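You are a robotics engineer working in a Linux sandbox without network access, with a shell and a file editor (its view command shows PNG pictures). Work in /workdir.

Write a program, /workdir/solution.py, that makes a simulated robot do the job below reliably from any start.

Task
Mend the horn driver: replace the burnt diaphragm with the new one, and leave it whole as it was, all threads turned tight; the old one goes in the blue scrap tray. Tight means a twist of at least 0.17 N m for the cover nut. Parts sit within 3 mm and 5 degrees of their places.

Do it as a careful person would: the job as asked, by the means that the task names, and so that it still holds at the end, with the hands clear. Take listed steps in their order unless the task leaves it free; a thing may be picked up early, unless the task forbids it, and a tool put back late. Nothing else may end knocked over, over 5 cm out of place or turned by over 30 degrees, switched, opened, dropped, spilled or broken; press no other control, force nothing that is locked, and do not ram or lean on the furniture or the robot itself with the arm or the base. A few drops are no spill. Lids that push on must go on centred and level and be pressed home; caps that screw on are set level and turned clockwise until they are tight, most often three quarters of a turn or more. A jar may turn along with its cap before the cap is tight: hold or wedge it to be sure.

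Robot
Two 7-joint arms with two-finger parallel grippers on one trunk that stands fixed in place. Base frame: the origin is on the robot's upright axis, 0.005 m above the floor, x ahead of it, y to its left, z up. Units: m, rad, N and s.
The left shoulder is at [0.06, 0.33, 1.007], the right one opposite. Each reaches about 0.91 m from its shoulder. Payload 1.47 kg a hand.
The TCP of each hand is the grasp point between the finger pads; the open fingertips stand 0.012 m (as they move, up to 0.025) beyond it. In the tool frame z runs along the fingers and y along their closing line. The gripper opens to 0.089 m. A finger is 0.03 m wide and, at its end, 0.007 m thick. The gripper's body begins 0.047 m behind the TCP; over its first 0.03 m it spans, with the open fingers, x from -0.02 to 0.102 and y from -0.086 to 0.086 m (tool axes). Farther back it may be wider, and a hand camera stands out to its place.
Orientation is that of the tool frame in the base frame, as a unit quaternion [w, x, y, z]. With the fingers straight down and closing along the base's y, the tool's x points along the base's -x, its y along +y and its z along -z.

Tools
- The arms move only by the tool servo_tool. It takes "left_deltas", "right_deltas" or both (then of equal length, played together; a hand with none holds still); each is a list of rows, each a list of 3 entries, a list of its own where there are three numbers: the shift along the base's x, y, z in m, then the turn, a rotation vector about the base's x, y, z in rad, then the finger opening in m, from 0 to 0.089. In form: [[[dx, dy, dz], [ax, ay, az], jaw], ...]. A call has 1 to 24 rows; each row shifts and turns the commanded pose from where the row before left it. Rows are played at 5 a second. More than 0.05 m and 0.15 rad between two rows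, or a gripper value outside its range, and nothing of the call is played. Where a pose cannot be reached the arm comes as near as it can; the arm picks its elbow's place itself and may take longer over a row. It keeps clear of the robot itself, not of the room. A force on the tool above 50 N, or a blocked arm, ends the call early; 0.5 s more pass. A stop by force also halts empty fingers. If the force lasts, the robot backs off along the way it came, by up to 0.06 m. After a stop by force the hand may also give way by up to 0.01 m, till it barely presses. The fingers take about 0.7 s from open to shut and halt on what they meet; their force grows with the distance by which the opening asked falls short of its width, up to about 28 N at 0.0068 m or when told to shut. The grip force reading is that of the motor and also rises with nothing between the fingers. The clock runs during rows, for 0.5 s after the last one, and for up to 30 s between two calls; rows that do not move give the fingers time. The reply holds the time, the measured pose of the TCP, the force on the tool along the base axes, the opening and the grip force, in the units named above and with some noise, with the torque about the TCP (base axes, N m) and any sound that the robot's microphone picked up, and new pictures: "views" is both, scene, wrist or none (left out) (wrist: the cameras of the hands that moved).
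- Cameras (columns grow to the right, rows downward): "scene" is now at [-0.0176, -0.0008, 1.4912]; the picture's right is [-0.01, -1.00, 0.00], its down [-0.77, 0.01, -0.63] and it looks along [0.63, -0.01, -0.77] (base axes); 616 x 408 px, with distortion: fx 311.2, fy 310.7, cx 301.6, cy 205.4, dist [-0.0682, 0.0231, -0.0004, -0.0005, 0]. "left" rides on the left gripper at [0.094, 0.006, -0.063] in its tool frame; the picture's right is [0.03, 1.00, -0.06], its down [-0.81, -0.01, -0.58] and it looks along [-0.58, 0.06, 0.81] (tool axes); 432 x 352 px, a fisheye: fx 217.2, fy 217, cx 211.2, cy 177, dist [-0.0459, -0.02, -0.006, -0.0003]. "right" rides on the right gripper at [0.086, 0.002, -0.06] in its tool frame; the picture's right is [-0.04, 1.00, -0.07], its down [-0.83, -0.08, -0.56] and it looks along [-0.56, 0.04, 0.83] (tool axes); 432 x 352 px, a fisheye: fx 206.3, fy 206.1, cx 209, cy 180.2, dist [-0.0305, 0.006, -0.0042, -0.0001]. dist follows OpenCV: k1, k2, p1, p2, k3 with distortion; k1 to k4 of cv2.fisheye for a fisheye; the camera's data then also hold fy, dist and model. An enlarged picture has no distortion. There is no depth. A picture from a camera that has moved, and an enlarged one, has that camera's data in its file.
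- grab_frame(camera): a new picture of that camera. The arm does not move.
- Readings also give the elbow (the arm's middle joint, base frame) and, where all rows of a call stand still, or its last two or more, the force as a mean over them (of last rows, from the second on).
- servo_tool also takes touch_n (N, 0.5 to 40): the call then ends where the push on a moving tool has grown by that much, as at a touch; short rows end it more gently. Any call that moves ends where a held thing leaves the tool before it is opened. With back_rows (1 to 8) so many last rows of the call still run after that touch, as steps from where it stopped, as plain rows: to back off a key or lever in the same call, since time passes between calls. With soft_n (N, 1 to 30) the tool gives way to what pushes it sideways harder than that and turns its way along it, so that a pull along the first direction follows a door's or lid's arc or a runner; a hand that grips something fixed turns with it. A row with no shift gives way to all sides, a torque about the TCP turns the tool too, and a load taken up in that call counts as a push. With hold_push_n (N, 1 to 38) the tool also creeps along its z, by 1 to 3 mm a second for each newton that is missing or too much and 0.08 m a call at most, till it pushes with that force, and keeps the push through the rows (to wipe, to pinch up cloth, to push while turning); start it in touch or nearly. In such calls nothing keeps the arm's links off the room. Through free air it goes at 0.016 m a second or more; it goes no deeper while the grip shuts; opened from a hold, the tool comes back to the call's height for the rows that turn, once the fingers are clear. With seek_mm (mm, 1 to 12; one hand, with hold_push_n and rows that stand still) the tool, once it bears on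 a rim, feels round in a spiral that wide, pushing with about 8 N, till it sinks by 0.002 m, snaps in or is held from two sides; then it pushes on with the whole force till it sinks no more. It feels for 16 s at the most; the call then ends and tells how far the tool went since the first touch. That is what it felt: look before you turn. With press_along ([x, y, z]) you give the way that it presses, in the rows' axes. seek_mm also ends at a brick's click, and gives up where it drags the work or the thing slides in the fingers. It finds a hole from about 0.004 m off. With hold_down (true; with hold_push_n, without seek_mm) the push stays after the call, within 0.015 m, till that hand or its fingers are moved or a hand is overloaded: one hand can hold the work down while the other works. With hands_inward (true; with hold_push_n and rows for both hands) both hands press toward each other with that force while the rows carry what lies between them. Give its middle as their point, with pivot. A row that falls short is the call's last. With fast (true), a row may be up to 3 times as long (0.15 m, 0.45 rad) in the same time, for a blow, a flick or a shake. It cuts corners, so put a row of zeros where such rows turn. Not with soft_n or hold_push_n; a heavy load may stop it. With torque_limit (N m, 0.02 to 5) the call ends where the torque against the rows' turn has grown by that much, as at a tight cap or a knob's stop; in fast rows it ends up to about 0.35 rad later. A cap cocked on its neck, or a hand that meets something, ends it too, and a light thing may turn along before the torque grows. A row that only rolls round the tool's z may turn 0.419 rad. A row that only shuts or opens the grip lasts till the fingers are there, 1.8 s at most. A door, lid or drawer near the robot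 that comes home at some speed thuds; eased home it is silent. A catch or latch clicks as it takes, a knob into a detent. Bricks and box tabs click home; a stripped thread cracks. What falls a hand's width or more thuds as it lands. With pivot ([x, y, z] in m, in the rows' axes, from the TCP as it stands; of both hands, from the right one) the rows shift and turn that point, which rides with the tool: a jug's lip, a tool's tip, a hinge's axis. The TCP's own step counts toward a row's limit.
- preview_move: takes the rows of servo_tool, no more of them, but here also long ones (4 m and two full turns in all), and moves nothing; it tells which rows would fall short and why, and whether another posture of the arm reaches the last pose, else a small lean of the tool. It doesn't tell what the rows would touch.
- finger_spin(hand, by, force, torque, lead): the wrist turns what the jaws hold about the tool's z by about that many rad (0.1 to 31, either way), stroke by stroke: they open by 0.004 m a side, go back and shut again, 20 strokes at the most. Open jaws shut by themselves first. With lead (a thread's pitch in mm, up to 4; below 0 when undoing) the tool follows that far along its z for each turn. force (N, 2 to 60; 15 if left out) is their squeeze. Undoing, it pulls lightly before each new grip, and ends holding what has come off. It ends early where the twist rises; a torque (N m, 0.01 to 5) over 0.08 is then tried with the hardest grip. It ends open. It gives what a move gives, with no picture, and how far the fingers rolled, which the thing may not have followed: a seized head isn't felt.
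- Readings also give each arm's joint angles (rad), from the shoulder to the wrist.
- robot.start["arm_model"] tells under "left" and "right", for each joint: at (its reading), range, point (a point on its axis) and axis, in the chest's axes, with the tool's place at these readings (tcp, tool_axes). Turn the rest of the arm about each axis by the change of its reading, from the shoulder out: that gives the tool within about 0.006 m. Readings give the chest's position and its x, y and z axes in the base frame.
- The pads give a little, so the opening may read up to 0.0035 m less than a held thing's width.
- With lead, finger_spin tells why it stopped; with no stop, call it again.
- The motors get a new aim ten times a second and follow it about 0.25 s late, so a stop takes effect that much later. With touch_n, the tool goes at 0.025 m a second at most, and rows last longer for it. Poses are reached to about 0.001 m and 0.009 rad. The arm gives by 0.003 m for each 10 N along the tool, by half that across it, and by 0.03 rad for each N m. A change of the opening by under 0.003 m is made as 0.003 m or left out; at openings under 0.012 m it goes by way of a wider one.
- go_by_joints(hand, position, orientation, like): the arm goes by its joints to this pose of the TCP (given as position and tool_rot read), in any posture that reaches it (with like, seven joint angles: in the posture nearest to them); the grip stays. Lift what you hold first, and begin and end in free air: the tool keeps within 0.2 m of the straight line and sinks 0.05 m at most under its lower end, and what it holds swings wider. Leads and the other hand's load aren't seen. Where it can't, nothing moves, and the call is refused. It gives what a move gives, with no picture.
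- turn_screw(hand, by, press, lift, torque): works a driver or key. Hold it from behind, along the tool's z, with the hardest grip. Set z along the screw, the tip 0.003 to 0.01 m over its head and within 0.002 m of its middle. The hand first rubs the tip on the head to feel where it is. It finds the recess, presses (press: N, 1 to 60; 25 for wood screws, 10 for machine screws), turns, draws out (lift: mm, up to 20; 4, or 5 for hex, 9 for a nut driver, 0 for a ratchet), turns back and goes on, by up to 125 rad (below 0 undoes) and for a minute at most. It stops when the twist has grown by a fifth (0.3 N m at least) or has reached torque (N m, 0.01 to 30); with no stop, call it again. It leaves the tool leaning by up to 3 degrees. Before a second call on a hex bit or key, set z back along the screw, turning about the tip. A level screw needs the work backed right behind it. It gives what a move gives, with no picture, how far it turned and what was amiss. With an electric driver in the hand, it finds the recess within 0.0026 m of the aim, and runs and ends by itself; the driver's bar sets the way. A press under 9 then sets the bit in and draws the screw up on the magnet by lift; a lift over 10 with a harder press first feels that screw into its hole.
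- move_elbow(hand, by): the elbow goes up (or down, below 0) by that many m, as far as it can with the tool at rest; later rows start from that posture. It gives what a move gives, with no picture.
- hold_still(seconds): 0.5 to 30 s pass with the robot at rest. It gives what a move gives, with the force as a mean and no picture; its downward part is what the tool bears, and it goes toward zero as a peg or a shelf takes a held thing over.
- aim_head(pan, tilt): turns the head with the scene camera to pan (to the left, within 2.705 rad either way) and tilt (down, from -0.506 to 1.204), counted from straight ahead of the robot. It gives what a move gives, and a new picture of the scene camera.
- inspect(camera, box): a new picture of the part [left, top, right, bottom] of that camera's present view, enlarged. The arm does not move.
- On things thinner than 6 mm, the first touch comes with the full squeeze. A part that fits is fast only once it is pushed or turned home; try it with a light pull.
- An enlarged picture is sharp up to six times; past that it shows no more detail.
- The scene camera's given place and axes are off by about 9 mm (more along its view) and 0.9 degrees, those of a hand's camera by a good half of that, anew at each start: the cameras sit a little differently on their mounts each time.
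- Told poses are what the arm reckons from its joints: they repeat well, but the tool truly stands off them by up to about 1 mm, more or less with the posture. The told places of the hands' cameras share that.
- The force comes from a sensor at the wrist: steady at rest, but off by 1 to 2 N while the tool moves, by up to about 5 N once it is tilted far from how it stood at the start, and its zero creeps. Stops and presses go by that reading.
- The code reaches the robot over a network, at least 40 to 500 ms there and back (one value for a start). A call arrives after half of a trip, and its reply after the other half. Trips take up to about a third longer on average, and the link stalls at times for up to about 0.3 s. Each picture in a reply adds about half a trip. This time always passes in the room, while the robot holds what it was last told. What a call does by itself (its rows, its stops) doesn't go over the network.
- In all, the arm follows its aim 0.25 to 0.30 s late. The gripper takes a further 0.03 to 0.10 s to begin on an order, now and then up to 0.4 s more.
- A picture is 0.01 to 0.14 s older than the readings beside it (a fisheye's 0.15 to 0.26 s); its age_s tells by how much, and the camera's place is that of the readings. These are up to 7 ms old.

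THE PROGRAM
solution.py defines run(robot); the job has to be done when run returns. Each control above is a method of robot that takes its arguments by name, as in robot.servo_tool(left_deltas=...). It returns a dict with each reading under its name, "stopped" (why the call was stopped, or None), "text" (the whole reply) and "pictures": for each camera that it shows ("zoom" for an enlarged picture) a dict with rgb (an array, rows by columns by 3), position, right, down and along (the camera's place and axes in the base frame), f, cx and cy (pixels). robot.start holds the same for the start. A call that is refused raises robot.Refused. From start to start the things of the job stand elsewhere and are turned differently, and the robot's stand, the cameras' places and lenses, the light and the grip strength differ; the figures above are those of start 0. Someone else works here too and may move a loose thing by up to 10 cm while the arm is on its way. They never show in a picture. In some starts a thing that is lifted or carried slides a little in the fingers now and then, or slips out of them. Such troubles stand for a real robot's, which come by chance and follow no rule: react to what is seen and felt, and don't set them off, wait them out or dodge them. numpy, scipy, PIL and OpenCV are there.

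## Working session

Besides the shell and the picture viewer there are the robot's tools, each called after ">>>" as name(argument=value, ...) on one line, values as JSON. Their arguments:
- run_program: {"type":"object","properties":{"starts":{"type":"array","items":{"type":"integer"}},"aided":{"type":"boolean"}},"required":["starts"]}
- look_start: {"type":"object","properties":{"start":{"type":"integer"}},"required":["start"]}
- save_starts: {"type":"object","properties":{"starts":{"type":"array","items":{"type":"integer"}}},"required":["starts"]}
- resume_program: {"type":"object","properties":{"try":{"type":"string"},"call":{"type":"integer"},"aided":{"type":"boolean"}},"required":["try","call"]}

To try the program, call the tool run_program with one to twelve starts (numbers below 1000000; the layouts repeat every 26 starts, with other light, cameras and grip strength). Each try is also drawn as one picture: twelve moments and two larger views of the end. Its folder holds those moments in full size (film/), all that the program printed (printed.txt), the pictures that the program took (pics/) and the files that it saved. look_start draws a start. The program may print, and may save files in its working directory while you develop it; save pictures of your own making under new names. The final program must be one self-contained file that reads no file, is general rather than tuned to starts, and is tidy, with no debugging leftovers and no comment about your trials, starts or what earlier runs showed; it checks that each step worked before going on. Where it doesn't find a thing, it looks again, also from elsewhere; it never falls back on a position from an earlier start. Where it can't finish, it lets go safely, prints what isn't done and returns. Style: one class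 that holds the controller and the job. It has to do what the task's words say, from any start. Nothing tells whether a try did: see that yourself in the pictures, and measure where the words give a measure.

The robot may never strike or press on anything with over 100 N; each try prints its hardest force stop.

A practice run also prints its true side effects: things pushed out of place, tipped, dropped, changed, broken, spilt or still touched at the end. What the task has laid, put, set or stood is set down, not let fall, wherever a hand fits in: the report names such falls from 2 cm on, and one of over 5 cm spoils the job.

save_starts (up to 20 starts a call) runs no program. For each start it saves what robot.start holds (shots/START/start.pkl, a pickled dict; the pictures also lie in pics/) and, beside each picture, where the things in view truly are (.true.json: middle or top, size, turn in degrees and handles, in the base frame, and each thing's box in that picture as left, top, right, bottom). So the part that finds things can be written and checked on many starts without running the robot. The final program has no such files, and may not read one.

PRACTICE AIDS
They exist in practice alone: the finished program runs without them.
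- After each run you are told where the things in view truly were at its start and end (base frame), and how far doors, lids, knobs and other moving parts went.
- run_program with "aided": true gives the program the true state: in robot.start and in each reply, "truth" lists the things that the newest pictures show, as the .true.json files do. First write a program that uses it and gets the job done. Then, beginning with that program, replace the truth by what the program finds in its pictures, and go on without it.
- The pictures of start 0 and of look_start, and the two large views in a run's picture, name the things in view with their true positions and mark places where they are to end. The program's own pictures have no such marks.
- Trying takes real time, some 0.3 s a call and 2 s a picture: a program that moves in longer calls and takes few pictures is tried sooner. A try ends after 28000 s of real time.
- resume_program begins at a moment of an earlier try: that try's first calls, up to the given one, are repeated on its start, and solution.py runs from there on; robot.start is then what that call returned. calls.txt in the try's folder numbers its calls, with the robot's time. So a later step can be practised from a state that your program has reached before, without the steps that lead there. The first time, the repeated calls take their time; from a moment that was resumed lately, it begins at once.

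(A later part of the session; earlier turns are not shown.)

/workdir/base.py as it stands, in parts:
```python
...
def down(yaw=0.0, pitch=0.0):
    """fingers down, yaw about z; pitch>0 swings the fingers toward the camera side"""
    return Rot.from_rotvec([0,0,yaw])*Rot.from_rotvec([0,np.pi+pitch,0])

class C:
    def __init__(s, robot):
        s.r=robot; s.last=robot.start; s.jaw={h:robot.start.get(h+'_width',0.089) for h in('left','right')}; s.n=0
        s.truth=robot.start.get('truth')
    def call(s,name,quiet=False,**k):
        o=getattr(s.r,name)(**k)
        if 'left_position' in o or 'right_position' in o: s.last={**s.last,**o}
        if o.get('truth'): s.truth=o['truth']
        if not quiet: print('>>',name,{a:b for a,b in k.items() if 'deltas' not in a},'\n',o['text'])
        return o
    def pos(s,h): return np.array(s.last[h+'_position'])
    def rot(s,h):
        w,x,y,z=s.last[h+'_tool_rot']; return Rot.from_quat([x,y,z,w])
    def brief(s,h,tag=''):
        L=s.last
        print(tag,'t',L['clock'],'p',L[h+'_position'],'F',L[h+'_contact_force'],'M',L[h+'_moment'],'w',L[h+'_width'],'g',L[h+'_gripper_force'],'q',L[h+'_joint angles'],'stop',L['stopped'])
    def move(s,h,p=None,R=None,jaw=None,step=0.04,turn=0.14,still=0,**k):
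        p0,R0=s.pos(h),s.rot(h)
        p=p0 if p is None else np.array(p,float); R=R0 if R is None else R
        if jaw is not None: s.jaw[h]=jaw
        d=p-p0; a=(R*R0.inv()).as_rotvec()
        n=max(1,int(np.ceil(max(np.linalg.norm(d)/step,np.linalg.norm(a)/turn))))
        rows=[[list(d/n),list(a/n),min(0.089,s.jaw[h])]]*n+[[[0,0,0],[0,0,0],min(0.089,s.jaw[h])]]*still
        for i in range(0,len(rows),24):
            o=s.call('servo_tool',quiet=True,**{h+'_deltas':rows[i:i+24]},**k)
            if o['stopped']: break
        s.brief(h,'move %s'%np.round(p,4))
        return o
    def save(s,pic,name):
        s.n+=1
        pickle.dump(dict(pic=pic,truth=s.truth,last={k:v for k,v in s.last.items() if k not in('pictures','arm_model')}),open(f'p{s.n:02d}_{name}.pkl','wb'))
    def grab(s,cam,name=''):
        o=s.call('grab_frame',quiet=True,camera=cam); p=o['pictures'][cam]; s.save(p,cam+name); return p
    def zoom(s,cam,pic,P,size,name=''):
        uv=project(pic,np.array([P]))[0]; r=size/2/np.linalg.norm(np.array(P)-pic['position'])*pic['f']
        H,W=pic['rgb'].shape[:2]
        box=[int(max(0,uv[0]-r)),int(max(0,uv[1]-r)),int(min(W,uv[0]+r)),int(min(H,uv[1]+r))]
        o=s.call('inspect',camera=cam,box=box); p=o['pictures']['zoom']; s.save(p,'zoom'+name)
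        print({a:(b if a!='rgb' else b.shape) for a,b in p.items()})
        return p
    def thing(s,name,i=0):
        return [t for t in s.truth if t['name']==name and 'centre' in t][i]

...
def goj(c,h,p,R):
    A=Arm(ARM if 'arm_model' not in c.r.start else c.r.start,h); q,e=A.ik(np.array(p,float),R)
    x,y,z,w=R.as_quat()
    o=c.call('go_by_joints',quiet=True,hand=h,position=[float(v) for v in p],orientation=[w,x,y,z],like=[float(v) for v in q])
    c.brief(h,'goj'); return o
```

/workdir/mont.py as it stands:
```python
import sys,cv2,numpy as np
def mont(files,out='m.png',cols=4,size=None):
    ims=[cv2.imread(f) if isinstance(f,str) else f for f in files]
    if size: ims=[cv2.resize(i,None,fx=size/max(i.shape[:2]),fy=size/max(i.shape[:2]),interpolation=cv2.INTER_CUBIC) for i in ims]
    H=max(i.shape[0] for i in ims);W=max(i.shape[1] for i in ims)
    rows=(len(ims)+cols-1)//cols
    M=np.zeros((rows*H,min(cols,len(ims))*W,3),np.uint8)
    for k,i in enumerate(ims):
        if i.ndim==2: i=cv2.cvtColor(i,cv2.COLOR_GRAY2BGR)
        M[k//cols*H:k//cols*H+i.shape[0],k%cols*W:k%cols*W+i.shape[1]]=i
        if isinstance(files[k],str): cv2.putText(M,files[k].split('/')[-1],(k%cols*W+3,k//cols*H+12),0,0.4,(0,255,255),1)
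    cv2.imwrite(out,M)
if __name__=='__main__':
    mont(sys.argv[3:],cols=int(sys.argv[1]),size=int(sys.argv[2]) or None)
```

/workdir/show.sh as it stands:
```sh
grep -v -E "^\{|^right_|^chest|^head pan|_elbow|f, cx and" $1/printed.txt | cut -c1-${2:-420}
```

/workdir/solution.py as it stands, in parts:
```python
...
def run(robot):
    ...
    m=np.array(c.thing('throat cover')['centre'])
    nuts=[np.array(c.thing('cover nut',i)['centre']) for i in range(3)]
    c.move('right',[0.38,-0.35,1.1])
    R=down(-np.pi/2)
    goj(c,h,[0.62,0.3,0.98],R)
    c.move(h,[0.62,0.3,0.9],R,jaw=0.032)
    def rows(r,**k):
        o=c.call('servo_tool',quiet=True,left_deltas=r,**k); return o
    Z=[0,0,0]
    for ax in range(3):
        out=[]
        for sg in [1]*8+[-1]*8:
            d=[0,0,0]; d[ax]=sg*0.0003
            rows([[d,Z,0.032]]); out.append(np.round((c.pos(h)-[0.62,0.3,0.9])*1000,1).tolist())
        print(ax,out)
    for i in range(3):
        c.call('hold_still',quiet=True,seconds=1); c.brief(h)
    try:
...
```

```bash
cd /workdir; bash show.sh $(ls -d runs/* | tail -1) 700
```

```text
move [ 0.38 -0.35  1.1 ] t 2.0 p [0.3795, -0.3493, 1.1001] F [0.1, 0.0, -0.2] M [0.01, 0.01, 0.01] w 0.0889 g 0.0 q [0.553, -0.599, -0.428, 2.14, -0.232, 1.557, -2.943] stop None
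goj t 4.1 p [0.6197, 0.2996, 0.9802] F [0.1, 0.2, 0.1] M [-0.03, 0.02, 0.0] w 0.0889 g 0.0 q [0.061, 0.297, -0.009, 1.625, 0.003, 1.218, 1.623] stop None
move [0.62 0.3  0.9 ] t 5.3 p [0.6209, 0.3002, 0.8998] F [0.0, -0.2, 0.2] M [0.03, 0.01, 0.0] w 0.0318 g 0.0 q [0.063, 0.368, -0.012, 1.758, 0.005, 1.019, 1.621] stop None
0 [[0.8, -0.1, 0.0], [0.9, -0.1, 0.0], [1.4, 0.2, -0.3], [1.5, 0.2, -0.1], [1.5, 0.2, -0.1], [1.5, 0.2, -0.1], [2.5, 0.0, -0.2], [2.5, 0.0, -0.1], [2.5, 0.0, -0.1], [2.5, 0.0, -0.2], [1.3, 0.0, -0.1], [1.3, 0.0, -0.3], [1.3, 0.0, -0.3], [0.6, 0.1, -0.1], [0.5, 0.0, 0.0], [0.5, 0.1, -0.1]]
1 [[0.5, 0.0, 0.0], [0.3, 1.2, -0.1], [0.3, 1.0, -0.1], [0.3, 1.0, -0.1], [0.5, 2.3, 0.1], [0.5, 2.1, 0.1], [0.5, 2.1, 0.1], [0.6, 3.3, 0.0], [0.5, 2.0, -0.1], [0.5, 2.1, -0.1], [0.5, 2.1, -0.1], [0.5, 2.1, -0.1], [0.4, 1.0, -0.1], [0.4, 1.1, -0.1], [0.4, 1.1, -0.1], [0.4, -0.3, -0.2]]
2 [[0.4, -0.1, -0.2], [0.4, -0.1, -0.2], [0.5, 0.3, 1.1], [0.5, 0.2, 1.0], [0.5, 0.2, 1.0], [0.6, 0.5, 1.8], [0.6, 0.5, 1.7], [0.6, 0.5, 1.7], [0.6, 0.4, 1.7], [0.6, 0.5, 1.7], [0.6, 0.4, 1.7], [0.4, 0.3, 0.7], [0.4, 0.3, 0.8], [0.5, 0.3, 0.8], [0.3, 0.1, -0.3], [0.3, 0.1, -0.3]]
 t 44.0 p [0.6203, 0.3001, 0.8997] F [0.0, -0.1, 0.1] M [0.03, 0.0, 0.0] w 0.0318 g 0.1 q [0.065, 0.367, -0.012, 1.759, 0.005, 1.018, 1.62] stop None
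 t 45.5 p [0.6203, 0.3001, 0.8997] F [0.0, -0.1, -0.1] M [0.02, 0.01, 0.0] w 0.0318 g 0.0 q [0.065, 0.367, -0.012, 1.759, 0.005, 1.018, 1.62] stop None
 t 47.1 p [0.6203, 0.3001, 0.8997] F [0.0, -0.1, 0.0] M [0.01, -0.01, 0.01] w 0.0318 g 0.0 q [0.065, 0.367, -0.012, 1.759, 0.005, 1.018, 1.62] stop None
shift+roll ok
roll ok
refused row 1 steps farther than a row can; nothing moved
move [0.639 0.182 0.889] t 51.9 p [0.6392, 0.1819, 0.8895] F [0.0, 0.3, -0.2] M [-0.04, 0.0, 0.0] w 0.0318 g 0.0 q [0.021, 0.515, 0.286, 1.592, -0.161, 1.059, 0.106] stop None
move [0.639 0.182 0.889] t 55.8 p [0.6384, 0.1823, 0.8898] F [0.0, 0.0, 0.2] M [0.0, 0.0, 0.01] w 0.0318 g 0.1 q [-0.295, 0.602, 0.696, 1.587, -0.417, 1.105, -2.047] stop None
move [0.639 0.182 0.849] t 56.8 p [0.639, 0.1814, 0.8492] F [0.1, 0.0, 0.3] M [0.01, 0.02, 0.01] w 0.0318 g 0.1 q [-0.274, 0.66, 0.665, 1.613, -0.452, 1.035, -2.025] stop None
shut t 57.8 p [0.6388, 0.1814, 0.849] F [0.7, -0.3, -0.1] M [0.08, 0.13, -0.01] w 0.0206 g 28.2 q [-0.274, 0.66, 0.665, 1.613, -0.452, 1.035, -2.025] stop None
crack t 58.5 p [0.6388, 0.1814, 0.849] F [-1.1, 0.8, 0.9] M [-0.04, 0.03, -0.09] w 0.0206 g 27.6 q [-0.269, 0.656, 0.658, 1.614, -0.445, 1.033, -1.986] stop None
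crack t 59.3 p [0.6388, 0.1814, 0.849] F [0.7, -0.8, -0.1] M [0.04, 0.08, -0.03] w 0.0206 g 28.2 q [-0.264, 0.653, 0.648, 1.614, -0.438, 1.03, -1.939] stop None
crack t 60.1 p [0.6387, 0.1814, 0.849] F [0.8, -0.8, 0.1] M [-0.03, -0.06, -0.05] w 0.0206 g 28.1 q [-0.253, 0.649, 0.637, 1.616, -0.433, 1.028, -1.89] stop None
crack t 60.9 p [0.6387, 0.1814, 0.849] F [-0.1, 0.3, -0.1] M [-0.04, -0.09, -0.01] w 0.0206 g 27.8 q [-0.248, 0.646, 0.628, 1.616, -0.426, 1.026, -1.845] stop None
crack t 61.7 p [0.6387, 0.1814, 0.849] F [0.4, -0.1, 0.0] M [0.02, 0.03, -0.02] w 0.0206 g 27.5 q [-0.241, 0.644, 0.618, 1.616, -0.417, 1.023, -1.799] stop None
crack t 62.4 p [0.6388, 0.1814, 0.849] F [0.2, -0.2, 0.0] M [-0.02, 0.03, 0.0] w 0.0206 g 27.4 q [-0.232, 0.641, 0.609, 1.616, -0.41, 1.023, -1.749] stop None
turn t 65.2 p [0.6387, 0.1814, 0.8496] F [-3.6, 0.3, 2.1] M [0.03, 0.03, -0.02] w 0.0206 g 28.0 q [0.428, 0.557, -0.215, 1.635, 0.136, 0.967, 2.515] stop None
pull t 66.0 p [0.6388, 0.1814, 0.8496] F [-2.4, -0.2, -1.2] M [0.03, 0.02, 0.02] w 0.0206 g 27.6 q [0.426, 0.559, -0.213, 1.634, 0.136, 0.969, 2.513] stop None
back t 69.5 p [0.6395, 0.1813, 0.8491] F [0.3, 0.0, -0.1] M [0.01, 0.04, 0.01] w 0.0297 g 0.1 q [-0.278, 0.66, 0.668, 1.616, -0.461, 1.03, -2.025] stop None
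29.731456518173218
shut t 70.5 p [0.6393, 0.1818, 0.8492] F [0.0, 0.1, -0.1] M [0.01, 0.01, -0.01] w 0.0196 g 2.1 q [-0.278, 0.658, 0.668, 1.618, -0.459, 1.03, -2.026] stop None
turn t 73.3 p [0.6387, 0.1816, 0.849] F [-2.2, 0.1, -2.7] M [0.01, 0.09, -0.02] w 0.0196 g 2.0 q [0.382, 0.55, -0.157, 1.641, 0.098, 0.958, 2.241] stop None
pull t 74.1 p [0.6387, 0.1814, 0.849] F [-2.9, -0.1, -3.5] M [0.03, 0.07, -0.02] w 0.0196 g 1.9 q [0.382, 0.552, -0.157, 1.637, 0.094, 0.96, 2.239] stop None
back t 77.7 p [0.6389, 0.1824, 0.8497] F [-0.2, -0.2, -0.2] M [0.04, -0.03, 0.01] w 0.0297 g 0.0 q [-0.279, 0.66, 0.672, 1.614, -0.464, 1.037, -2.023] stop None
17.08261013031006
shut t 78.7 p [0.6391, 0.1815, 0.8501] F [-0.1, 0.2, 0.0] M [0.0, 0.01, 0.0] w 0.0203 g 18.3 q [-0.278, 0.66, 0.672, 1.614, -0.464, 1.037, -2.021] stop None
turn t 81.8 p [0.6386, 0.1821, 0.8506] F [-4.3, 0.5, 1.8] M [0.0, 0.37, 0.01] w 0.0196 g 3.8 q [0.298, 0.543, -0.058, 1.641, 0.033, 0.958, 1.777] stop stopped in row 10 (left hand): the held thing left the tool; the commanded pose is now the measured one
pull t 83.1 p [0.6389, 0.1821, 0.8531] F [0.1, -0.2, -0.1] M [0.03, 0.01, 0.0] w 0.0287 g 0.0 q [0.298, 0.541, -0.058, 1.639, 0.033, 0.962, 1.777] stop None
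back t 86.5 p [0.6378, 0.1817, 0.8508] F [-0.5, 0.0, -0.3] M [-0.01, -0.06, 0.01] w 0.0304 g 0.1 q [-0.346, 0.688, 0.761, 1.62, -0.532, 1.051, -2.487] stop None
19.018094778060913
shut t 87.7 p [0.6388, 0.1814, 0.8512] F [0.6, -2.6, -0.1] M [0.02, 0.04, -0.02] w 0.0199 g 18.4 q [-0.342, 0.691, 0.761, 1.611, -0.527, 1.058, -2.485] stop None
turn t 89.5 p [0.6386, 0.1817, 0.8512] F [0.6, -2.0, -1.2] M [-0.02, -0.01, -0.01] w 0.0196 g 2.5 q [0.042, 0.553, 0.251, 1.641, -0.15, 0.963, 0.021] stop stopped in row 7 (left hand): the held thing left the tool; the commanded pose is now the measured one
pull t 90.3 p [0.6383, 0.1818, 0.8522] F [-0.1, -0.9, -2.0] M [-0.01, 0.02, -0.02] w 0.0196 g 2.6 q [0.042, 0.553, 0.251, 1.639, -0.152, 0.967, 0.019] stop None
back t 94.5 p [0.6378, 0.1819, 0.8511] F [0.1, 0.0, -0.1] M [0.01, 0.02, 0.0] w 0.0304 g 0.0 q [-0.632, 1.522, 1.758, 1.545, -1.532, 1.763, -3.058] stop None
15.938383340835571
shut t 95.5 p [0.6383, 0.1812, 0.8512] F [2.0, 0.7, -0.2] M [0.04, 0.01, 0.02] w 0.0199 g 3.5 q [-0.63, 1.522, 1.756, 1.543, -1.532, 1.761, -3.056] stop None
turn t 99.0 p [0.6383, 0.1812, 0.8518] F [0.8, -2.4, -0.5] M [-0.02, 0.02, -0.01] w 0.0196 g 2.3 q [-0.649, 1.464, 1.702, 1.552, -1.471, 1.696, 1.532] stop None
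pull t 99.8 p [0.6385, 0.1815, 0.8524] F [1.7, -3.1, -2.5] M [-0.03, -0.01, 0.0] w 0.0196 g 2.8 q [-0.648, 1.464, 1.703, 1.55, -1.47, 1.696, 1.532] stop None
back t 103.2 p [0.6383, 0.1818, 0.8528] F [0.1, -0.2, 0.0] M [0.03, 0.01, 0.0] w 0.0304 g 0.0 q [-0.628, 1.524, 1.763, 1.536, -1.532, 1.77, -3.065] stop None
18.076712608337402
shut t 104.7 p [0.6381, 0.1818, 0.8529] F [-1.2, -0.7, -0.1] M [-0.01, 0.06, 0.0] w 0.0196 g 1.9 q [-0.632, 1.522, 1.761, 1.541, -1.531, 1.765, -3.061] stop stopped in row 1 (left hand): the held thing left the tool; the commanded pose is now the measured one
turn t 107.5 p [0.638, 0.181, 0.853] F [0.9, -2.3, -0.3] M [-0.04, 0.0, -0.02] w 0.0196 g 2.3 q [-0.646, 1.459, 1.7, 1.546, -1.461, 1.696, 1.532] stop None
pull t 108.3 p [0.638, 0.1812, 0.8538] F [1.7, -2.7, -2.1] M [-0.05, 0.0, -0.02] w 0.0196 g 2.8 q [-0.646, 1.457, 1.7, 1.545, -1.459, 1.696, 1.529] stop None
back t 111.7 p [0.6381, 0.1817, 0.8536] F [0.0, 0.0, -0.3] M [0.0, 0.01, 0.0] w 0.0297 g 0.0 q [-0.628, 1.532, 1.775, 1.538, -1.538, 1.777, -3.063] stop None
16.875741720199585
shut t 112.8 p [0.6381, 0.1816, 0.8535] F [0.2, 0.1, -0.2] M [0.01, 0.02, -0.01] w 0.0203 g 17.9 q [-0.628, 1.532, 1.773, 1.538, -1.538, 1.777, -3.065] stop None
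turn t 115.7 p [0.6384, 0.1812, 0.8535] F [0.2, -0.4, 0.4] M [0.0, 0.03, -0.02] w 0.0206 g 18.5 q [-0.642, 1.485, 1.726, 1.545, -1.489, 1.723, 1.536] stop stopped in row 11 (left hand): the held thing left the tool; the commanded pose is now the measured one
pull t 116.5 p [0.6384, 0.1812, 0.8535] F [0.9, -0.7, -4.2] M [-0.03, 0.0, 0.02] w 0.0206 g 18.0 q [-0.642, 1.484, 1.724, 1.545, -1.487, 1.723, 1.534] stop None
back t 119.9 p [0.6386, 0.1815, 0.8543] F [0.1, 0.0, -0.1] M [0.01, 0.03, 0.0] w 0.0301 g 0.1 q [-0.627, 1.531, 1.773, 1.534, -1.538, 1.777, -3.065] stop None
16.141828775405884
shut t 120.8 p [0.6385, 0.1814, 0.8542] F [0.1, -0.1, -0.2] M [0.01, 0.04, 0.01] w 0.0206 g 18.1 q [-0.627, 1.529, 1.772, 1.534, -1.538, 1.777, -3.063] stop None
turn t 122.8 p [0.6386, 0.1816, 0.8542] F [-0.8, 1.7, 0.4] M [0.03, 0.05, -0.02] w 0.0196 g 2.2 q [-0.63, 1.504, 1.747, 1.531, -1.506, 1.752, -0.017] stop stopped in row 8 (left hand): the held thing left the tool; the commanded pose is now the measured one
pull t 123.6 p [0.6384, 0.1817, 0.8551] F [0.3, 0.4, -2.3] M [0.0, 0.04, -0.02] w 0.0196 g 2.3 q [-0.63, 1.503, 1.749, 1.529, -1.503, 1.754, -0.021] stop None
back t 126.4 p [0.6364, 0.1811, 0.8553] F [0.2, -0.2, -0.1] M [0.03, 0.03, 0.0] w 0.0304 g 0.1 q [-0.625, 1.606, 1.847, 1.562, -1.62, 1.838, -3.063] stop None
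12.883804321289062
shut t 127.3 p [0.6374, 0.1819, 0.8546] F [2.1, 1.1, 0.0] M [0.03, -0.01, -0.02] w 0.0199 g 3.7 q [-0.621, 1.602, 1.843, 1.559, -1.62, 1.838, -3.061] stop None
turn t 130.1 p [0.6368, 0.1805, 0.855] F [2.3, -2.6, -0.5] M [-0.04, 0.01, -0.03] w 0.0199 g 3.0 q [-0.6, 1.676, 1.918, 1.555, -1.684, 1.901, 1.538] stop None
pull t 130.9 p [0.6369, 0.1806, 0.855] F [2.3, -2.4, -1.8] M [-0.04, 0.01, -0.02] w 0.0199 g 3.4 q [-0.6, 1.674, 1.916, 1.553, -1.684, 1.902, 1.536] stop None
back t 134.2 p [0.6365, 0.1816, 0.8547] F [0.3, 0.1, -0.2] M [-0.01, 0.04, 0.0] w 0.0297 g 0.1 q [-0.618, 1.604, 1.847, 1.553, -1.618, 1.845, -3.065] stop None
13.40982437133789
shut t 135.2 p [0.6372, 0.1822, 0.8548] F [0.1, 2.5, 0.2] M [0.04, 0.01, -0.02] w 0.0203 g 18.2 q [-0.618, 1.602, 1.847, 1.552, -1.62, 1.845, -3.063] stop None
turn t 138.0 p [0.6367, 0.1806, 0.8557] F [1.1, -2.3, -0.1] M [-0.04, 0.06, -0.01] w 0.0196 g 27.9 q [-0.602, 1.663, 1.908, 1.55, -1.669, 1.894, 1.339] stop stopped in row 11 (left hand): the held thing left the tool; the commanded pose is now the measured one
pull t 138.7 p [0.6367, 0.1809, 0.8578] F [0.2, 0.3, -0.2] M [0.01, 0.06, -0.01] w 0.0196 g 1.9 q [-0.6, 1.658, 1.909, 1.546, -1.665, 1.895, 1.34] stop stopped in row 1 (left hand): the held thing left the tool; the commanded pose is now the measured one
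move [0.6367 0.1809 0.8778] t 139.5 p [0.6366, 0.1802, 0.8778] F [0.4, -0.3, -0.5] M [0.04, 0.04, 0.0] w 0.0189 g 0.1 q [-0.59, 1.62, 1.927, 1.525, -1.632, 1.913, 1.34] stop None
[{'name': 'horn driver magnet', 'centre': [0.604, 0.22, 0.794], 'size': [0.126, 0.126, 0.077], 'yaw': -137.0, 'tilt': 0, 'foot_top_z': [0.755, 0.832]}, {'name': 'cover nut', 'centre': [0.639, 0.182, 0.834], 'size': [0.021, 0.021, 0.016], 'yaw': -88.0, 'tilt': 0, 'foot_top_z': [0.826, 0.843]}, {'name': 'cover nut', 'centre': [0.619, 0.269, 0.829], 'size': [0.021, 0.021, 0.016], 'yaw': -137.0, 'tilt': 0, 'foot_top_z': [0.82, 0.837]}, {'name': 'cover nut', 'centre': [0.553, 0.208, 0.829], 'size': [0.021, 0.021, 0.016], 'yaw': -34.0, 'tilt': 0, 'foot_top_z': [0.821, 0.837]}]
```

```bash
cd /workdir; python3 - <<'E'
s=open('base.py').read()
a=s.index("    def move(s,h"); b=s.index("    def save(s")
s=s[:a]+'''    def aim(s,h):
        if h not in s.cmd: s.cmd[h]=(s.pos(h),s.rot(h))
        return s.cmd[h]
    def rows(s,h,rows,tag='',**k):
        for i in range(0,len(rows),24):
            part=[[[float(v) for v in d],[float(v) for v in a],float(min(j,0.089))] for d,a,j in rows[i:i+24]]
            p,R=s.aim(h)
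            o=s.call('servo_tool',quiet=True,**{h+'_deltas':part},**k)
            s.jaw[h]=part[-1][2]
            for d,a,j in part: p=p+d; R=Rot.from_rotvec(a)*R
            if o['stopped'] or 'hold_push_n' in k or 'soft_n' in k:
                if o['stopped'] and "row's line" in o['stopped'] and 'touch_n' in k:
                    u=p-s.cmd[h][0]; u/=np.linalg.norm(u); s.cmd[h]=(p+u*(u@(s.pos(h)-p)),R)
                else: del s.cmd[h]
                break
            s.cmd[h]=(p,R)
        s.brief(h,tag)
        extra=[l for l in o['text'].split('\\n') if not l.startswith(('left','right','chest','head','clock','stopped'))]
        if extra: print('    ',extra)
        return o
    def move(s,h,p=None,R=None,jaw=None,step=0.04,turn=0.14,still=0,**k):
        p0,R0=s.aim(h)
        p=p0 if p is None else np.array(p,float); R=R0 if R is None else R
        if jaw is not None: s.jaw[h]=jaw
        d=p-p0; a=(R*R0.inv()).as_rotvec()
        n=max(1,int(np.ceil(max(np.linalg.norm(d)/step,np.linalg.norm(a)/turn))))
        return s.rows(h,[[d/n,a/n,s.jaw[h]]]*n+[[Z,Z,s.jaw[h]]]*still,'move %s'%np.round(p,4),**k)
    def by(s,h,d,**k): return s.move(h,s.aim(h)[0]+d,**k)
    def tell(s,*names):
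        for t in s.truth:
            if any(n in t['name'] for n in names) and 'centre' in t: print('   TRUTH',t)
'''+s[b:]
s=s.replace("s.n=0\n","s.n=0; s.cmd={}\n").replace("class C:","Z=[0,0,0]\nclass C:")
open('base.py','w').write(s)
E
cat armdata.py kin.py base.py > solution.py; cat >> solution.py <<'E'
def run(robot):
    c=C(robot); h='left'
    m=np.array(c.thing('throat cover')['centre'])
    nuts=[np.array(c.thing('cover nut',i)['centre']) for i in range(3)]
    m[:2]=np.mean(nuts,0)[:2]
    c.move('right',[0.38,-0.35,1.1])
    goj(c,h,[0.62,0.3,0.98],down(-np.pi/2))
    c.move(h,[0.62,0.3,0.92],down(np.pi),jaw=0.032)
    for n,spot in zip(nuts,[[0.56,0.10],[0.62,0.10],[0.68,0.10]]):
        a=np.arctan2(n[1]-0.33,n[0]-0.06)
        c.move(h,n+[0,0,0.06],down(a+np.pi),jaw=0.032)
        c.move(h,None,down(a+np.pi-2.5),turn=0.41)
        c.move(h,n+[0,0,0.02])
        for i in range(12):
            c.rows(h,[[Z,Z,0]]+[[[0,0,0.0008/12],[0,0,0.418],0]]*12,'turn')
            if i>5:
                c.rows(h,[[[0,0,0.002],Z,0]],'pull')
                if c.last['left_contact_force'][2]>-1.5: break
                c.rows(h,[[[0,0,-0.002],Z,0]],'unpull')
            c.rows(h,[[Z,Z,0.03]]+[[Z,[0,0,-0.418],0.03]]*12,'back')
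        c.by(h,[0,0,0.01],step=0.003)
        c.by(h,[0,0,0.02])
        c.move(h,None,down(a+np.pi),turn=0.41)
        c.move(h,spot+[0.885],down(np.pi))
        c.move(h,spot+[0.79])
        c.by(h,[0,0,-0.015],touch_n=2,step=0.003)
        c.move(h,jaw=0.032)
        c.by(h,[0,0,0.10])
        c.grab(h); c.tell('nut')
    c.move(h,m+[0,0,0.07],down(np.pi),jaw=0.048)
    p=c.grab(h); c.zoom(h,p,m,0.16)
    c.move(h,m+[0,0,0.022])
    c.move(h,jaw=0)
    p=c.grab(h); 
    c.by(h,[0,0,0.005],step=0.002)
    c.by(h,[0,0,0.02],step=0.004)
    c.by(h,[0,0,0.02],step=0.004,still=3)
    sc=c.grab('scene'); c.zoom('scene',sc,m,0.2); c.tell('cover','ring','burnt','magnet')
    goj(c,'right',[0.5,0.03,0.89],down(1.0,-0.5))
    p=c.grab('right'); c.zoom('right',p,m+[0,0,0.0],0.16)
    c.move(h,[0.6,0.38,0.95],still=3)
    p=c.grab('right'); c.zoom('right',p,m+[0,0,-0.02],0.14); c.zoom('right',p,m+[0,0,-0.02],0.08); c.zoom('right',p,[0.6,0.38,0.91],0.16)
    sc=c.grab('scene'); c.zoom('scene',sc,m,0.2); c.tell('cover','ring','burnt','magnet')
E
```

```text
(no output)
```

>>> run_program(starts=[0], aided=true)

```text
start 0: the program ran to its end; ended at 261 s after 126 calls; force stops 0; side effects: hd cover is still touched; picture: runs/007_start0/film.png
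truly, at the start (base frame, m): horn driver magnet middle [0.604, 0.22, 0.794], turned -137.0 degrees; new diaphragm middle [0.635, 0.013, 0.762], turned -174.0 degrees; throat cover middle [0.603, 0.22, 0.827], turned -137.0 degrees; cover nut middle [0.639, 0.182, 0.829], turned -137.0 degrees; cover nut middle [0.619, 0.269, 0.829], turned -137.0 degrees; cover nut middle [0.553, 0.208, 0.829], turned -34.0 degrees; blue scrap tray top [0.648, -0.153, 0.759], turned -106.0 degrees; spirit bottle cap middle [0.812, 0.396, 0.885], turned -111.0 degrees; cleaning spirit bottle middle [0.812, 0.396, 0.822], turned -111.0 degrees; steel dish middle [0.753, 0.267, 0.771], turned -36.0 degrees; blue scrap tray middle [0.648, -0.153, 0.767], turned -106.0 degrees
truly, at the end (base frame, m): horn driver magnet middle [0.604, 0.22, 0.794], turned -137.0 degrees; new diaphragm middle [0.635, 0.013, 0.762], turned -174.0 degrees; spacer ring middle [0.604, 0.22, 0.811], turned -137.0 degrees; throat cover middle [0.599, 0.381, 0.928], turned -137.0 degrees; cover nut middle [0.562, 0.1, 0.763], turned 159.0 degrees; cover nut middle [0.62, 0.1, 0.763], turned 159.0 degrees; cover nut middle [0.681, 0.101, 0.763], turned -111.0 degrees; burnt diaphragm middle [0.604, 0.22, 0.806], turned -137.0 degrees; blue scrap tray top [0.648, -0.153, 0.759], turned -106.0 degrees; spirit bottle cap middle [0.812, 0.396, 0.885], turned -111.0 degrees; cleaning spirit bottle middle [0.812, 0.396, 0.822], turned -111.0 degrees; steel dish middle [0.753, 0.267, 0.771], turned -36.0 degrees; blue scrap tray middle [0.648, -0.153, 0.767], turned -106.0 degrees; brown capacitor middle [0.739, -0.031, 0.772], turned -43.0 degrees; supply power switch middle [0.853, 0.306, 0.811], turned to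 -11.0 degrees (shut -11.0, open 11.0); black capacitor middle [0.766, -0.069, 0.767], turned -87.0 degrees
truly, parts that move: supply power switch turns from -11 (shut) to 11 (open) degrees: -11 at the start, -11 to -11 on the way, -11 at the end; supply volts knob turns from -135 (shut) to 135 (open) degrees: -135 at the start, -135 to -135 on the way, -135 at the end
169, 175, 255, 261]} 
 4.66 times; it has an f, cx and cy of its own
{'position': array([ 0.4416, -0.0559,  0.9033]), 'right': array([-0.8367,  0.5411,  0.0845]), 'down': array([0.3146, 0.3486, 0.8829]), 'along': array([ 0.4483,  0.7653, -0.462 ]), 'f': 960.9, 'cx': 200.3, 'cy': 24.7, 'age_s': 0.176, 'rgb': (432, 432, 3)}
>> inspect {'camera': 'right', 'box': [187, 193, 237, 243]} 
 7.81 times; it has an f, cx and cy of its own
{'position': array([ 0.4416, -0.0559,  0.9033]), 'right': array([-0.8367,  0.5411,  0.0845]), 'down': array([0.3146, 0.3486, 0.8829]), 'along': array([ 0.4483,  0.7653, -0.462 ]), 'f': 1611.5, 'cx': 191.4, 'cy': -90.2, 'age_s': 0.166, 'rgb': (432, 432, 3)}
>> inspect {'camera': 'right', 'box': [221, 240, 292, 311]} 
 4.11 times; it has an f, cx and cy of its own
{'position': array([ 0.4416, -0.0559,  0.9033]), 'right': array([-0.8367,  0.5411,  0.0845]), 'down': array([0.3146, 0.3486, 0.8829]), 'along': array([ 0.4483,  0.7653, -0.462 ]), 'f': 847.7, 'cx': -27.0, 'cy': -254.2, 'age_s': 0.179, 'rgb': (432, 432, 3)}
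>> inspect {'camera': 'scene', 'box': [190, 152, 257, 218]} 
 6.15 times; it has an f, cx and cy of its own
{'position': array([-1.7500e-02, -8.0000e-04,  1.4912e+00]), 'right': array([-0.0097, -1.    ,  0.    ]), 'down': array([-0.7742,  0.0075, -0.6328]), 'along': array([ 0.6328, -0.0062, -0.7743]), 'f': 1913.0, 'cx': 791.6, 'cy': 332.0, 'age_s': 0.04, 'rgb': (411, 616, 3)}
   TRUTH {'name': 'horn driver magnet', 'centre': [0.604, 0.22, 0.794], 'size': [0.126, 0.126, 0.077], 'yaw': -137.0, 'tilt': 0, 'foot_top_z': [0.755, 0.832]}
   TRUTH {'name': 'spacer ring', 'centre': [0.604, 0.22, 0.811], 'size': [0.052, 0.052, 0.007], 'yaw': -137.0, 'tilt': 0, 'foot_top_z': [0.808, 0.814]}
   TRUTH {'name': 'throat cover', 'centre': [0.599, 0.381, 0.928], 'size': [0.126, 0.126, 0.025], 'yaw': -137.0, 'tilt': 0, 'foot_top_z': [0.914, 0.941]}
   TRUTH {'name': 'cover nut', 'centre': [0.562, 0.1, 0.763], 'size': [0.021, 0.021, 0.016], 'yaw': 159.0, 'tilt': 0, 'foot_top_z': [0.755, 0.771]}
   TRUTH {'name': 'cover nut', 'centre': [0.62, 0.1, 0.763], 'size': [0.021, 0.021, 0.016], 'yaw': 159.0, 'tilt': 0, 'foot_top_z': [0.755, 0.771]}
   TRUTH {'name': 'cover nut', 'centre': [0.681, 0.101, 0.763], 'size': [0.021, 0.021, 0.016], 'yaw': -111.0, 'tilt': 0, 'foot_top_z': [0.755, 0.771]}
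   TRUTH {'name': 'burnt diaphragm', 'centre': [0.604, 0.22, 0.806], 'size': [0.052, 0.052, 0.014], 'yaw': -137.0, 'tilt': 0, 'foot_top_z': [0.799, 0.813]}
```

```bash
cd /workdir; R=$(ls -d runs/* | tail -1); bash show.sh $R 700 | sed 's/ q \[.*, \([-0-9.]*\)\] stop/ j7 \1/' | grep -v "^back" | tail -70; python3 mont.py 4 0 $R/pics/*zoom*.png
```

```text
turn t 149.9 p [0.6185, 0.2697, 0.8587] F [-2.5, 0.6, -0.7] M [0.02, 0.09, 0.0] w 0.0196 g 27.7 j7 2.389 None
pull t 150.7 p [0.6186, 0.2695, 0.8602] F [-2.7, 0.4, -1.1] M [0.02, 0.09, 0.0] w 0.0196 g 28.1 j7 2.388 None
move [0.619  0.269  0.8682] t 152.1 p [0.6193, 0.2692, 0.8714] F [0.1, 0.1, -0.6] M [-0.01, 0.03, 0.0] w 0.0196 g 28.4 j7 2.391 None
move [0.619  0.269  0.8882] t 152.9 p [0.6191, 0.2691, 0.891] F [0.2, 0.2, -0.7] M [-0.02, 0.03, 0.0] w 0.0196 g 28.1 j7 2.4 None
move [0.619  0.269  0.8882] t 154.8 p [0.6192, 0.2686, 0.8915] F [0.1, 0.3, -0.4] M [-0.04, 0.02, 0.0] w 0.0196 g 27.7 j7 0.009 None
move [0.62  0.1   0.885] t 156.4 p [0.6206, 0.1008, 0.8887] F [0.3, 0.1, -0.1] M [0.0, 0.04, 0.01] w 0.0196 g 28.3 j7 0.415 None
move [0.62 0.1  0.79] t 157.6 p [0.6202, 0.0998, 0.793] F [0.4, 0.2, -0.2] M [-0.02, 0.05, 0.0] w 0.0196 g 27.8 j7 0.421 None
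move [0.62  0.1   0.775] t 159.2 p [0.6207, 0.0996, 0.7864] F [0.4, 0.1, 0.0] M [-0.01, 0.03, 0.0] w 0.0196 g 28.4 j7 0.421 stopped in row 5 (left hand): the force on the tool changed by as much as was asked; the commanded pose now lies on the row's line, as far along as the tool got
move [0.62   0.1    0.7864] t 160.1 p [0.6206, 0.1006, 0.7863] F [0.3, 0.1, 0.0] M [0.0, 0.04, 0.0] w 0.0315 g 0.0 j7 0.419 None
move [0.62   0.1    0.8864] t 161.3 p [0.6204, 0.1006, 0.886] F [0.2, 0.5, -0.3] M [-0.06, 0.04, 0.0] w 0.0315 g 0.0 j7 0.412 None
   TRUTH {'name': 'cover nut', 'centre': [0.562, 0.1, 0.763], 'size': [0.021, 0.021, 0.016], 'yaw': 159.0, 'tilt': 0, 'foot_top_z': [0.755, 0.771]}
   TRUTH {'name': 'cover nut', 'centre': [0.62, 0.1, 0.763], 'size': [0.021, 0.021, 0.016], 'yaw': 159.0, 'tilt': 0, 'foot_top_z': [0.755, 0.771]}
   TRUTH {'name': 'cover nut', 'centre': [0.553, 0.208, 0.829], 'size': [0.021, 0.021, 0.016], 'yaw': -34.0, 'tilt': 0, 'foot_top_z': [0.821, 0.837]}
move [0.553 0.208 0.889] t 162.8 p [0.5528, 0.2079, 0.8891] F [0.3, 0.2, -0.1] M [-0.02, 0.05, 0.0] w 0.0315 g 0.0 j7 0.012 None
move [0.553 0.208 0.889] t 164.7 p [0.5533, 0.2081, 0.889] F [0.4, 0.3, 0.0] M [-0.03, 0.05, 0.01] w 0.0315 g 0.0 j7 -2.442 None
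move [0.553 0.208 0.849] t 165.7 p [0.5539, 0.208, 0.8489] F [0.3, 0.1, 0.0] M [0.0, 0.04, 0.01] w 0.0315 g 0.1 j7 -2.416 None
turn t 169.2 p [0.5535, 0.2076, 0.8494] F [0.3, -0.6, -1.1] M [0.0, 0.02, -0.02] w 0.0196 g 27.7 j7 2.428 None
turn t 175.9 p [0.5533, 0.2077, 0.8511] F [0.3, 0.1, 0.3] M [0.01, 0.05, -0.02] w 0.0206 g 27.6 j7 2.433 None
turn t 183.6 p [0.5536, 0.2081, 0.8521] F [1.2, -0.3, -3.0] M [-0.02, 0.0, 0.01] w 0.0203 g 28.1 j7 2.429 None
turn t 191.5 p [0.5534, 0.2078, 0.8545] F [-0.8, 0.2, 2.0] M [0.0, 0.06, 0.02] w 0.0196 g 28.0 j7 2.433 None
turn t 198.2 p [0.5534, 0.2079, 0.8548] F [0.0, 0.4, 0.0] M [0.0, 0.04, 0.01] w 0.0206 g 28.1 j7 2.436 None
turn t 205.0 p [0.5531, 0.2084, 0.8563] F [-0.3, -0.1, 0.2] M [0.02, 0.02, -0.01] w 0.0196 g 27.9 j7 2.438 None
turn t 211.9 p [0.5538, 0.2079, 0.8571] F [0.5, -0.1, -2.4] M [0.02, 0.01, 0.02] w 0.0206 g 28.0 j7 2.433 None
pull t 212.7 p [0.5538, 0.2079, 0.8571] F [1.5, -0.6, -5.2] M [0.03, 0.0, 0.03] w 0.0206 g 27.8 j7 2.429 None
unpull t 213.5 p [0.5538, 0.2079, 0.8571] F [0.0, -0.2, -3.3] M [0.03, 0.06, 0.03] w 0.0206 g 27.4 j7 2.429 None
turn t 220.2 p [0.5536, 0.2077, 0.8582] F [0.1, -0.8, 0.1] M [-0.01, 0.08, 0.01] w 0.0206 g 27.6 j7 2.433 None
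pull t 221.0 p [0.5536, 0.2077, 0.8583] F [1.9, -0.9, -4.7] M [-0.01, 0.03, 0.02] w 0.0206 g 27.7 j7 2.431 None
unpull t 221.8 p [0.5536, 0.2077, 0.8583] F [0.4, -0.4, -3.1] M [-0.01, 0.08, 0.02] w 0.0206 g 27.0 j7 2.429 None
turn t 229.2 p [0.5535, 0.2082, 0.8595] F [0.3, -0.2, -0.1] M [0.04, 0.05, 0.0] w 0.0196 g 28.1 j7 2.443 None
pull t 230.0 p [0.5533, 0.2081, 0.8614] F [0.0, -0.2, -0.4] M [0.04, 0.0, 0.0] w 0.0196 g 28.5 j7 2.442 None
move [0.553  0.208  0.8682] t 231.4 p [0.5533, 0.2083, 0.8715] F [0.1, -0.1, -0.5] M [0.03, 0.03, 0.01] w 0.0196 g 27.7 j7 2.447 None
move [0.553  0.208  0.8882] t 232.2 p [0.553, 0.208, 0.8915] F [0.3, -0.1, -0.4] M [0.03, 0.04, 0.0] w 0.0196 g 27.6 j7 2.457 None
move [0.553  0.208  0.8882] t 234.1 p [0.5537, 0.2087, 0.8919] F [0.3, 0.0, -0.3] M [0.02, 0.05, 0.01] w 0.0196 g 28.2 j7 0.003 None
move [0.68  0.1   0.885] t 235.7 p [0.681, 0.0999, 0.8885] F [0.6, -0.1, -0.4] M [0.03, 0.07, 0.01] w 0.0196 g 28.0 j7 0.33 None
move [0.68 0.1  0.79] t 237.0 p [0.6806, 0.1006, 0.7936] F [0.4, 0.1, -0.9] M [0.01, 0.06, 0.01] w 0.0196 g 27.7 j7 0.325 None
move [0.68  0.1   0.775] t 238.7 p [0.6806, 0.1004, 0.7866] F [0.2, -0.2, 0.2] M [0.04, 0.04, 0.01] w 0.0196 g 27.7 j7 0.325 stopped in row 5 (left hand): the force on the tool changed by as much as was asked; the commanded pose now lies on the row's line, as far along as the tool got
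move [0.68   0.1    0.7866] t 239.6 p [0.6805, 0.1004, 0.7865] F [0.1, -0.1, 0.0] M [0.03, 0.01, 0.0] w 0.0315 g 0.0 j7 0.325 None
move [0.68   0.1    0.8866] t 240.8 p [0.6797, 0.1007, 0.8865] F [0.1, -0.3, -0.2] M [0.06, 0.01, 0.01] w 0.0315 g 0.1 j7 0.332 None
   TRUTH {'name': 'cover nut', 'centre': [0.562, 0.1, 0.763], 'size': [0.021, 0.021, 0.016], 'yaw': 159.0, 'tilt': 0, 'foot_top_z': [0.755, 0.771]}
   TRUTH {'name': 'cover nut', 'centre': [0.62, 0.1, 0.763], 'size': [0.021, 0.021, 0.016], 'yaw': 159.0, 'tilt': 0, 'foot_top_z': [0.755, 0.771]}
   TRUTH {'name': 'cover nut', 'centre': [0.681, 0.101, 0.763], 'size': [0.021, 0.021, 0.016], 'yaw': -111.0, 'tilt': 0, 'foot_top_z': [0.755, 0.771]}
move [0.6037 0.2197 0.897 ] t 243.0 p [0.6045, 0.2192, 0.8966] F [0.6, 0.0, 0.1] M [0.01, 0.09, 0.0] w 0.0476 g 0.1 j7 0.173 None
>> inspect {'camera': 'left', 'box': [82, 70, 296, 283]} 
move [0.6037 0.2197 0.849 ] t 244.9 p [0.6047, 0.2192, 0.8492] F [0.2, -0.1, -0.1] M [0.03, 0.03, 0.0] w 0.0476 g 0.0 j7 0.168 None
move [0.6037 0.2197 0.849 ] t 245.9 p [0.6037, 0.2193, 0.8493] F [0.6, -0.2, 0.1] M [0.01, 0.06, 0.01] w 0.0325 g 28.0 j7 0.169 None
move [0.6037 0.2197 0.854 ] t 247.2 p [0.6038, 0.2198, 0.853] F [1.2, 0.1, -2.2] M [0.06, 0.03, 0.05] w 0.0325 g 27.7 j7 0.171 None
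move [0.6037 0.2197 0.874 ] t 249.0 p [0.604, 0.2194, 0.8745] F [0.1, -0.2, -2.2] M [0.04, 0.01, 0.0] w 0.0325 g 27.8 j7 0.171 None
move [0.6037 0.2197 0.894 ] t 251.3 p [0.604, 0.2197, 0.8937] F [0.2, -0.2, -2.1] M [0.04, 0.03, 0.0] w 0.0325 g 28.1 j7 0.175 None
>> inspect {'camera': 'scene', 'box': [190, 152, 257, 218]} 
   TRUTH {'name': 'horn driver magnet', 'centre': [0.604, 0.22, 0.794], 'size': [0.126, 0.126, 0.077], 'yaw': -137.0, 'tilt': 0, 'foot_top_z': [0.755, 0.832]}
   TRUTH {'name': 'spacer ring', 'centre': [0.604, 0.22, 0.811], 'size': [0.052, 0.052, 0.007], 'yaw': -137.0, 'tilt': 0, 'foot_top_z': [0.808, 0.814]}
   TRUTH {'name': 'throat cover', 'centre': [0.603, 0.22, 0.871], 'size': [0.126, 0.126, 0.025], 'yaw': -137.0, 'tilt': 0, 'foot_top_z': [0.858, 0.884]}
   TRUTH {'name': 'cover nut', 'centre': [0.562, 0.1, 0.763], 'size': [0.021, 0.021, 0.016], 'yaw': 159.0, 'tilt': 0, 'foot_top_z': [0.755, 0.771]}
   TRUTH {'name': 'cover nut', 'centre': [0.62, 0.1, 0.763], 'size': [0.021, 0.021, 0.016], 'yaw': 159.0, 'tilt': 0, 'foot_top_z': [0.755, 0.771]}
   TRUTH {'name': 'cover nut', 'centre': [0.681, 0.101, 0.763], 'size': [0.021, 0.021, 0.016], 'yaw': -111.0, 'tilt': 0, 'foot_top_z': [0.755, 0.771]}
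   TRUTH {'name': 'burnt diaphragm', 'centre': [0.604, 0.22, 0.806], 'size': [0.052, 0.052, 0.014], 'yaw': -137.0, 'tilt': 0, 'foot_top_z': [0.799, 0.813]}
goj t 258.2 p [0.4999, 0.0302, 0.8899] F [0.0, -0.9, 0.0] M [0.1, 0.01, 0.02] w 0.0889 g 0.1 j7 2.349 None
>> inspect {'camera': 'right', 'box': [163, 180, 263, 280]} 
move [0.6  0.38 0.95] t 260.5 p [0.6005, 0.3802, 0.9495] F [0.3, -0.1, -1.8] M [0.04, 0.04, 0.01] w 0.0325 g 27.8 j7 -0.129 None
>> inspect {'camera': 'right', 'box': [169, 175, 255, 261]} 
>> inspect {'camera': 'right', 'box': [187, 193, 237, 243]} 
>> inspect {'camera': 'right', 'box': [221, 240, 292, 311]} 
>> inspect {'camera': 'scene', 'box': [190, 152, 257, 218]} 
   TRUTH {'name': 'horn driver magnet', 'centre': [0.604, 0.22, 0.794], 'size': [0.126, 0.126, 0.077], 'yaw': -137.0, 'tilt': 0, 'foot_top_z': [0.755, 0.832]}
   TRUTH {'name': 'spacer ring', 'centre': [0.604, 0.22, 0.811], 'size': [0.052, 0.052, 0.007], 'yaw': -137.0, 'tilt': 0, 'foot_top_z': [0.808, 0.814]}
   TRUTH {'name': 'throat cover', 'centre': [0.599, 0.381, 0.928], 'size': [0.126, 0.126, 0.025], 'yaw': -137.0, 'tilt': 0, 'foot_top_z': [0.914, 0.941]}
   TRUTH {'name': 'cover nut', 'centre': [0.562, 0.1, 0.763], 'size': [0.021, 0.021, 0.016], 'yaw': 159.0, 'tilt': 0, 'foot_top_z': [0.755, 0.771]}
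   TRUTH {'name': 'cover nut', 'centre': [0.62, 0.1, 0.763], 'size': [0.021, 0.021, 0.016], 'yaw': 159.0, 'tilt': 0, 'foot_top_z': [0.755, 0.771]}
   TRUTH {'name': 'cover nut', 'centre': [0.681, 0.101, 0.763], 'size': [0.021, 0.021, 0.016], 'yaw': -111.0, 'tilt': 0, 'foot_top_z': [0.755, 0.771]}
   TRUTH {'name': 'burnt diaphragm', 'centre': [0.604, 0.22, 0.806], 'size': [0.052, 0.052, 0.014], 'yaw': -137.0, 'tilt': 0, 'foot_top_z': [0.799, 0.813]}
```

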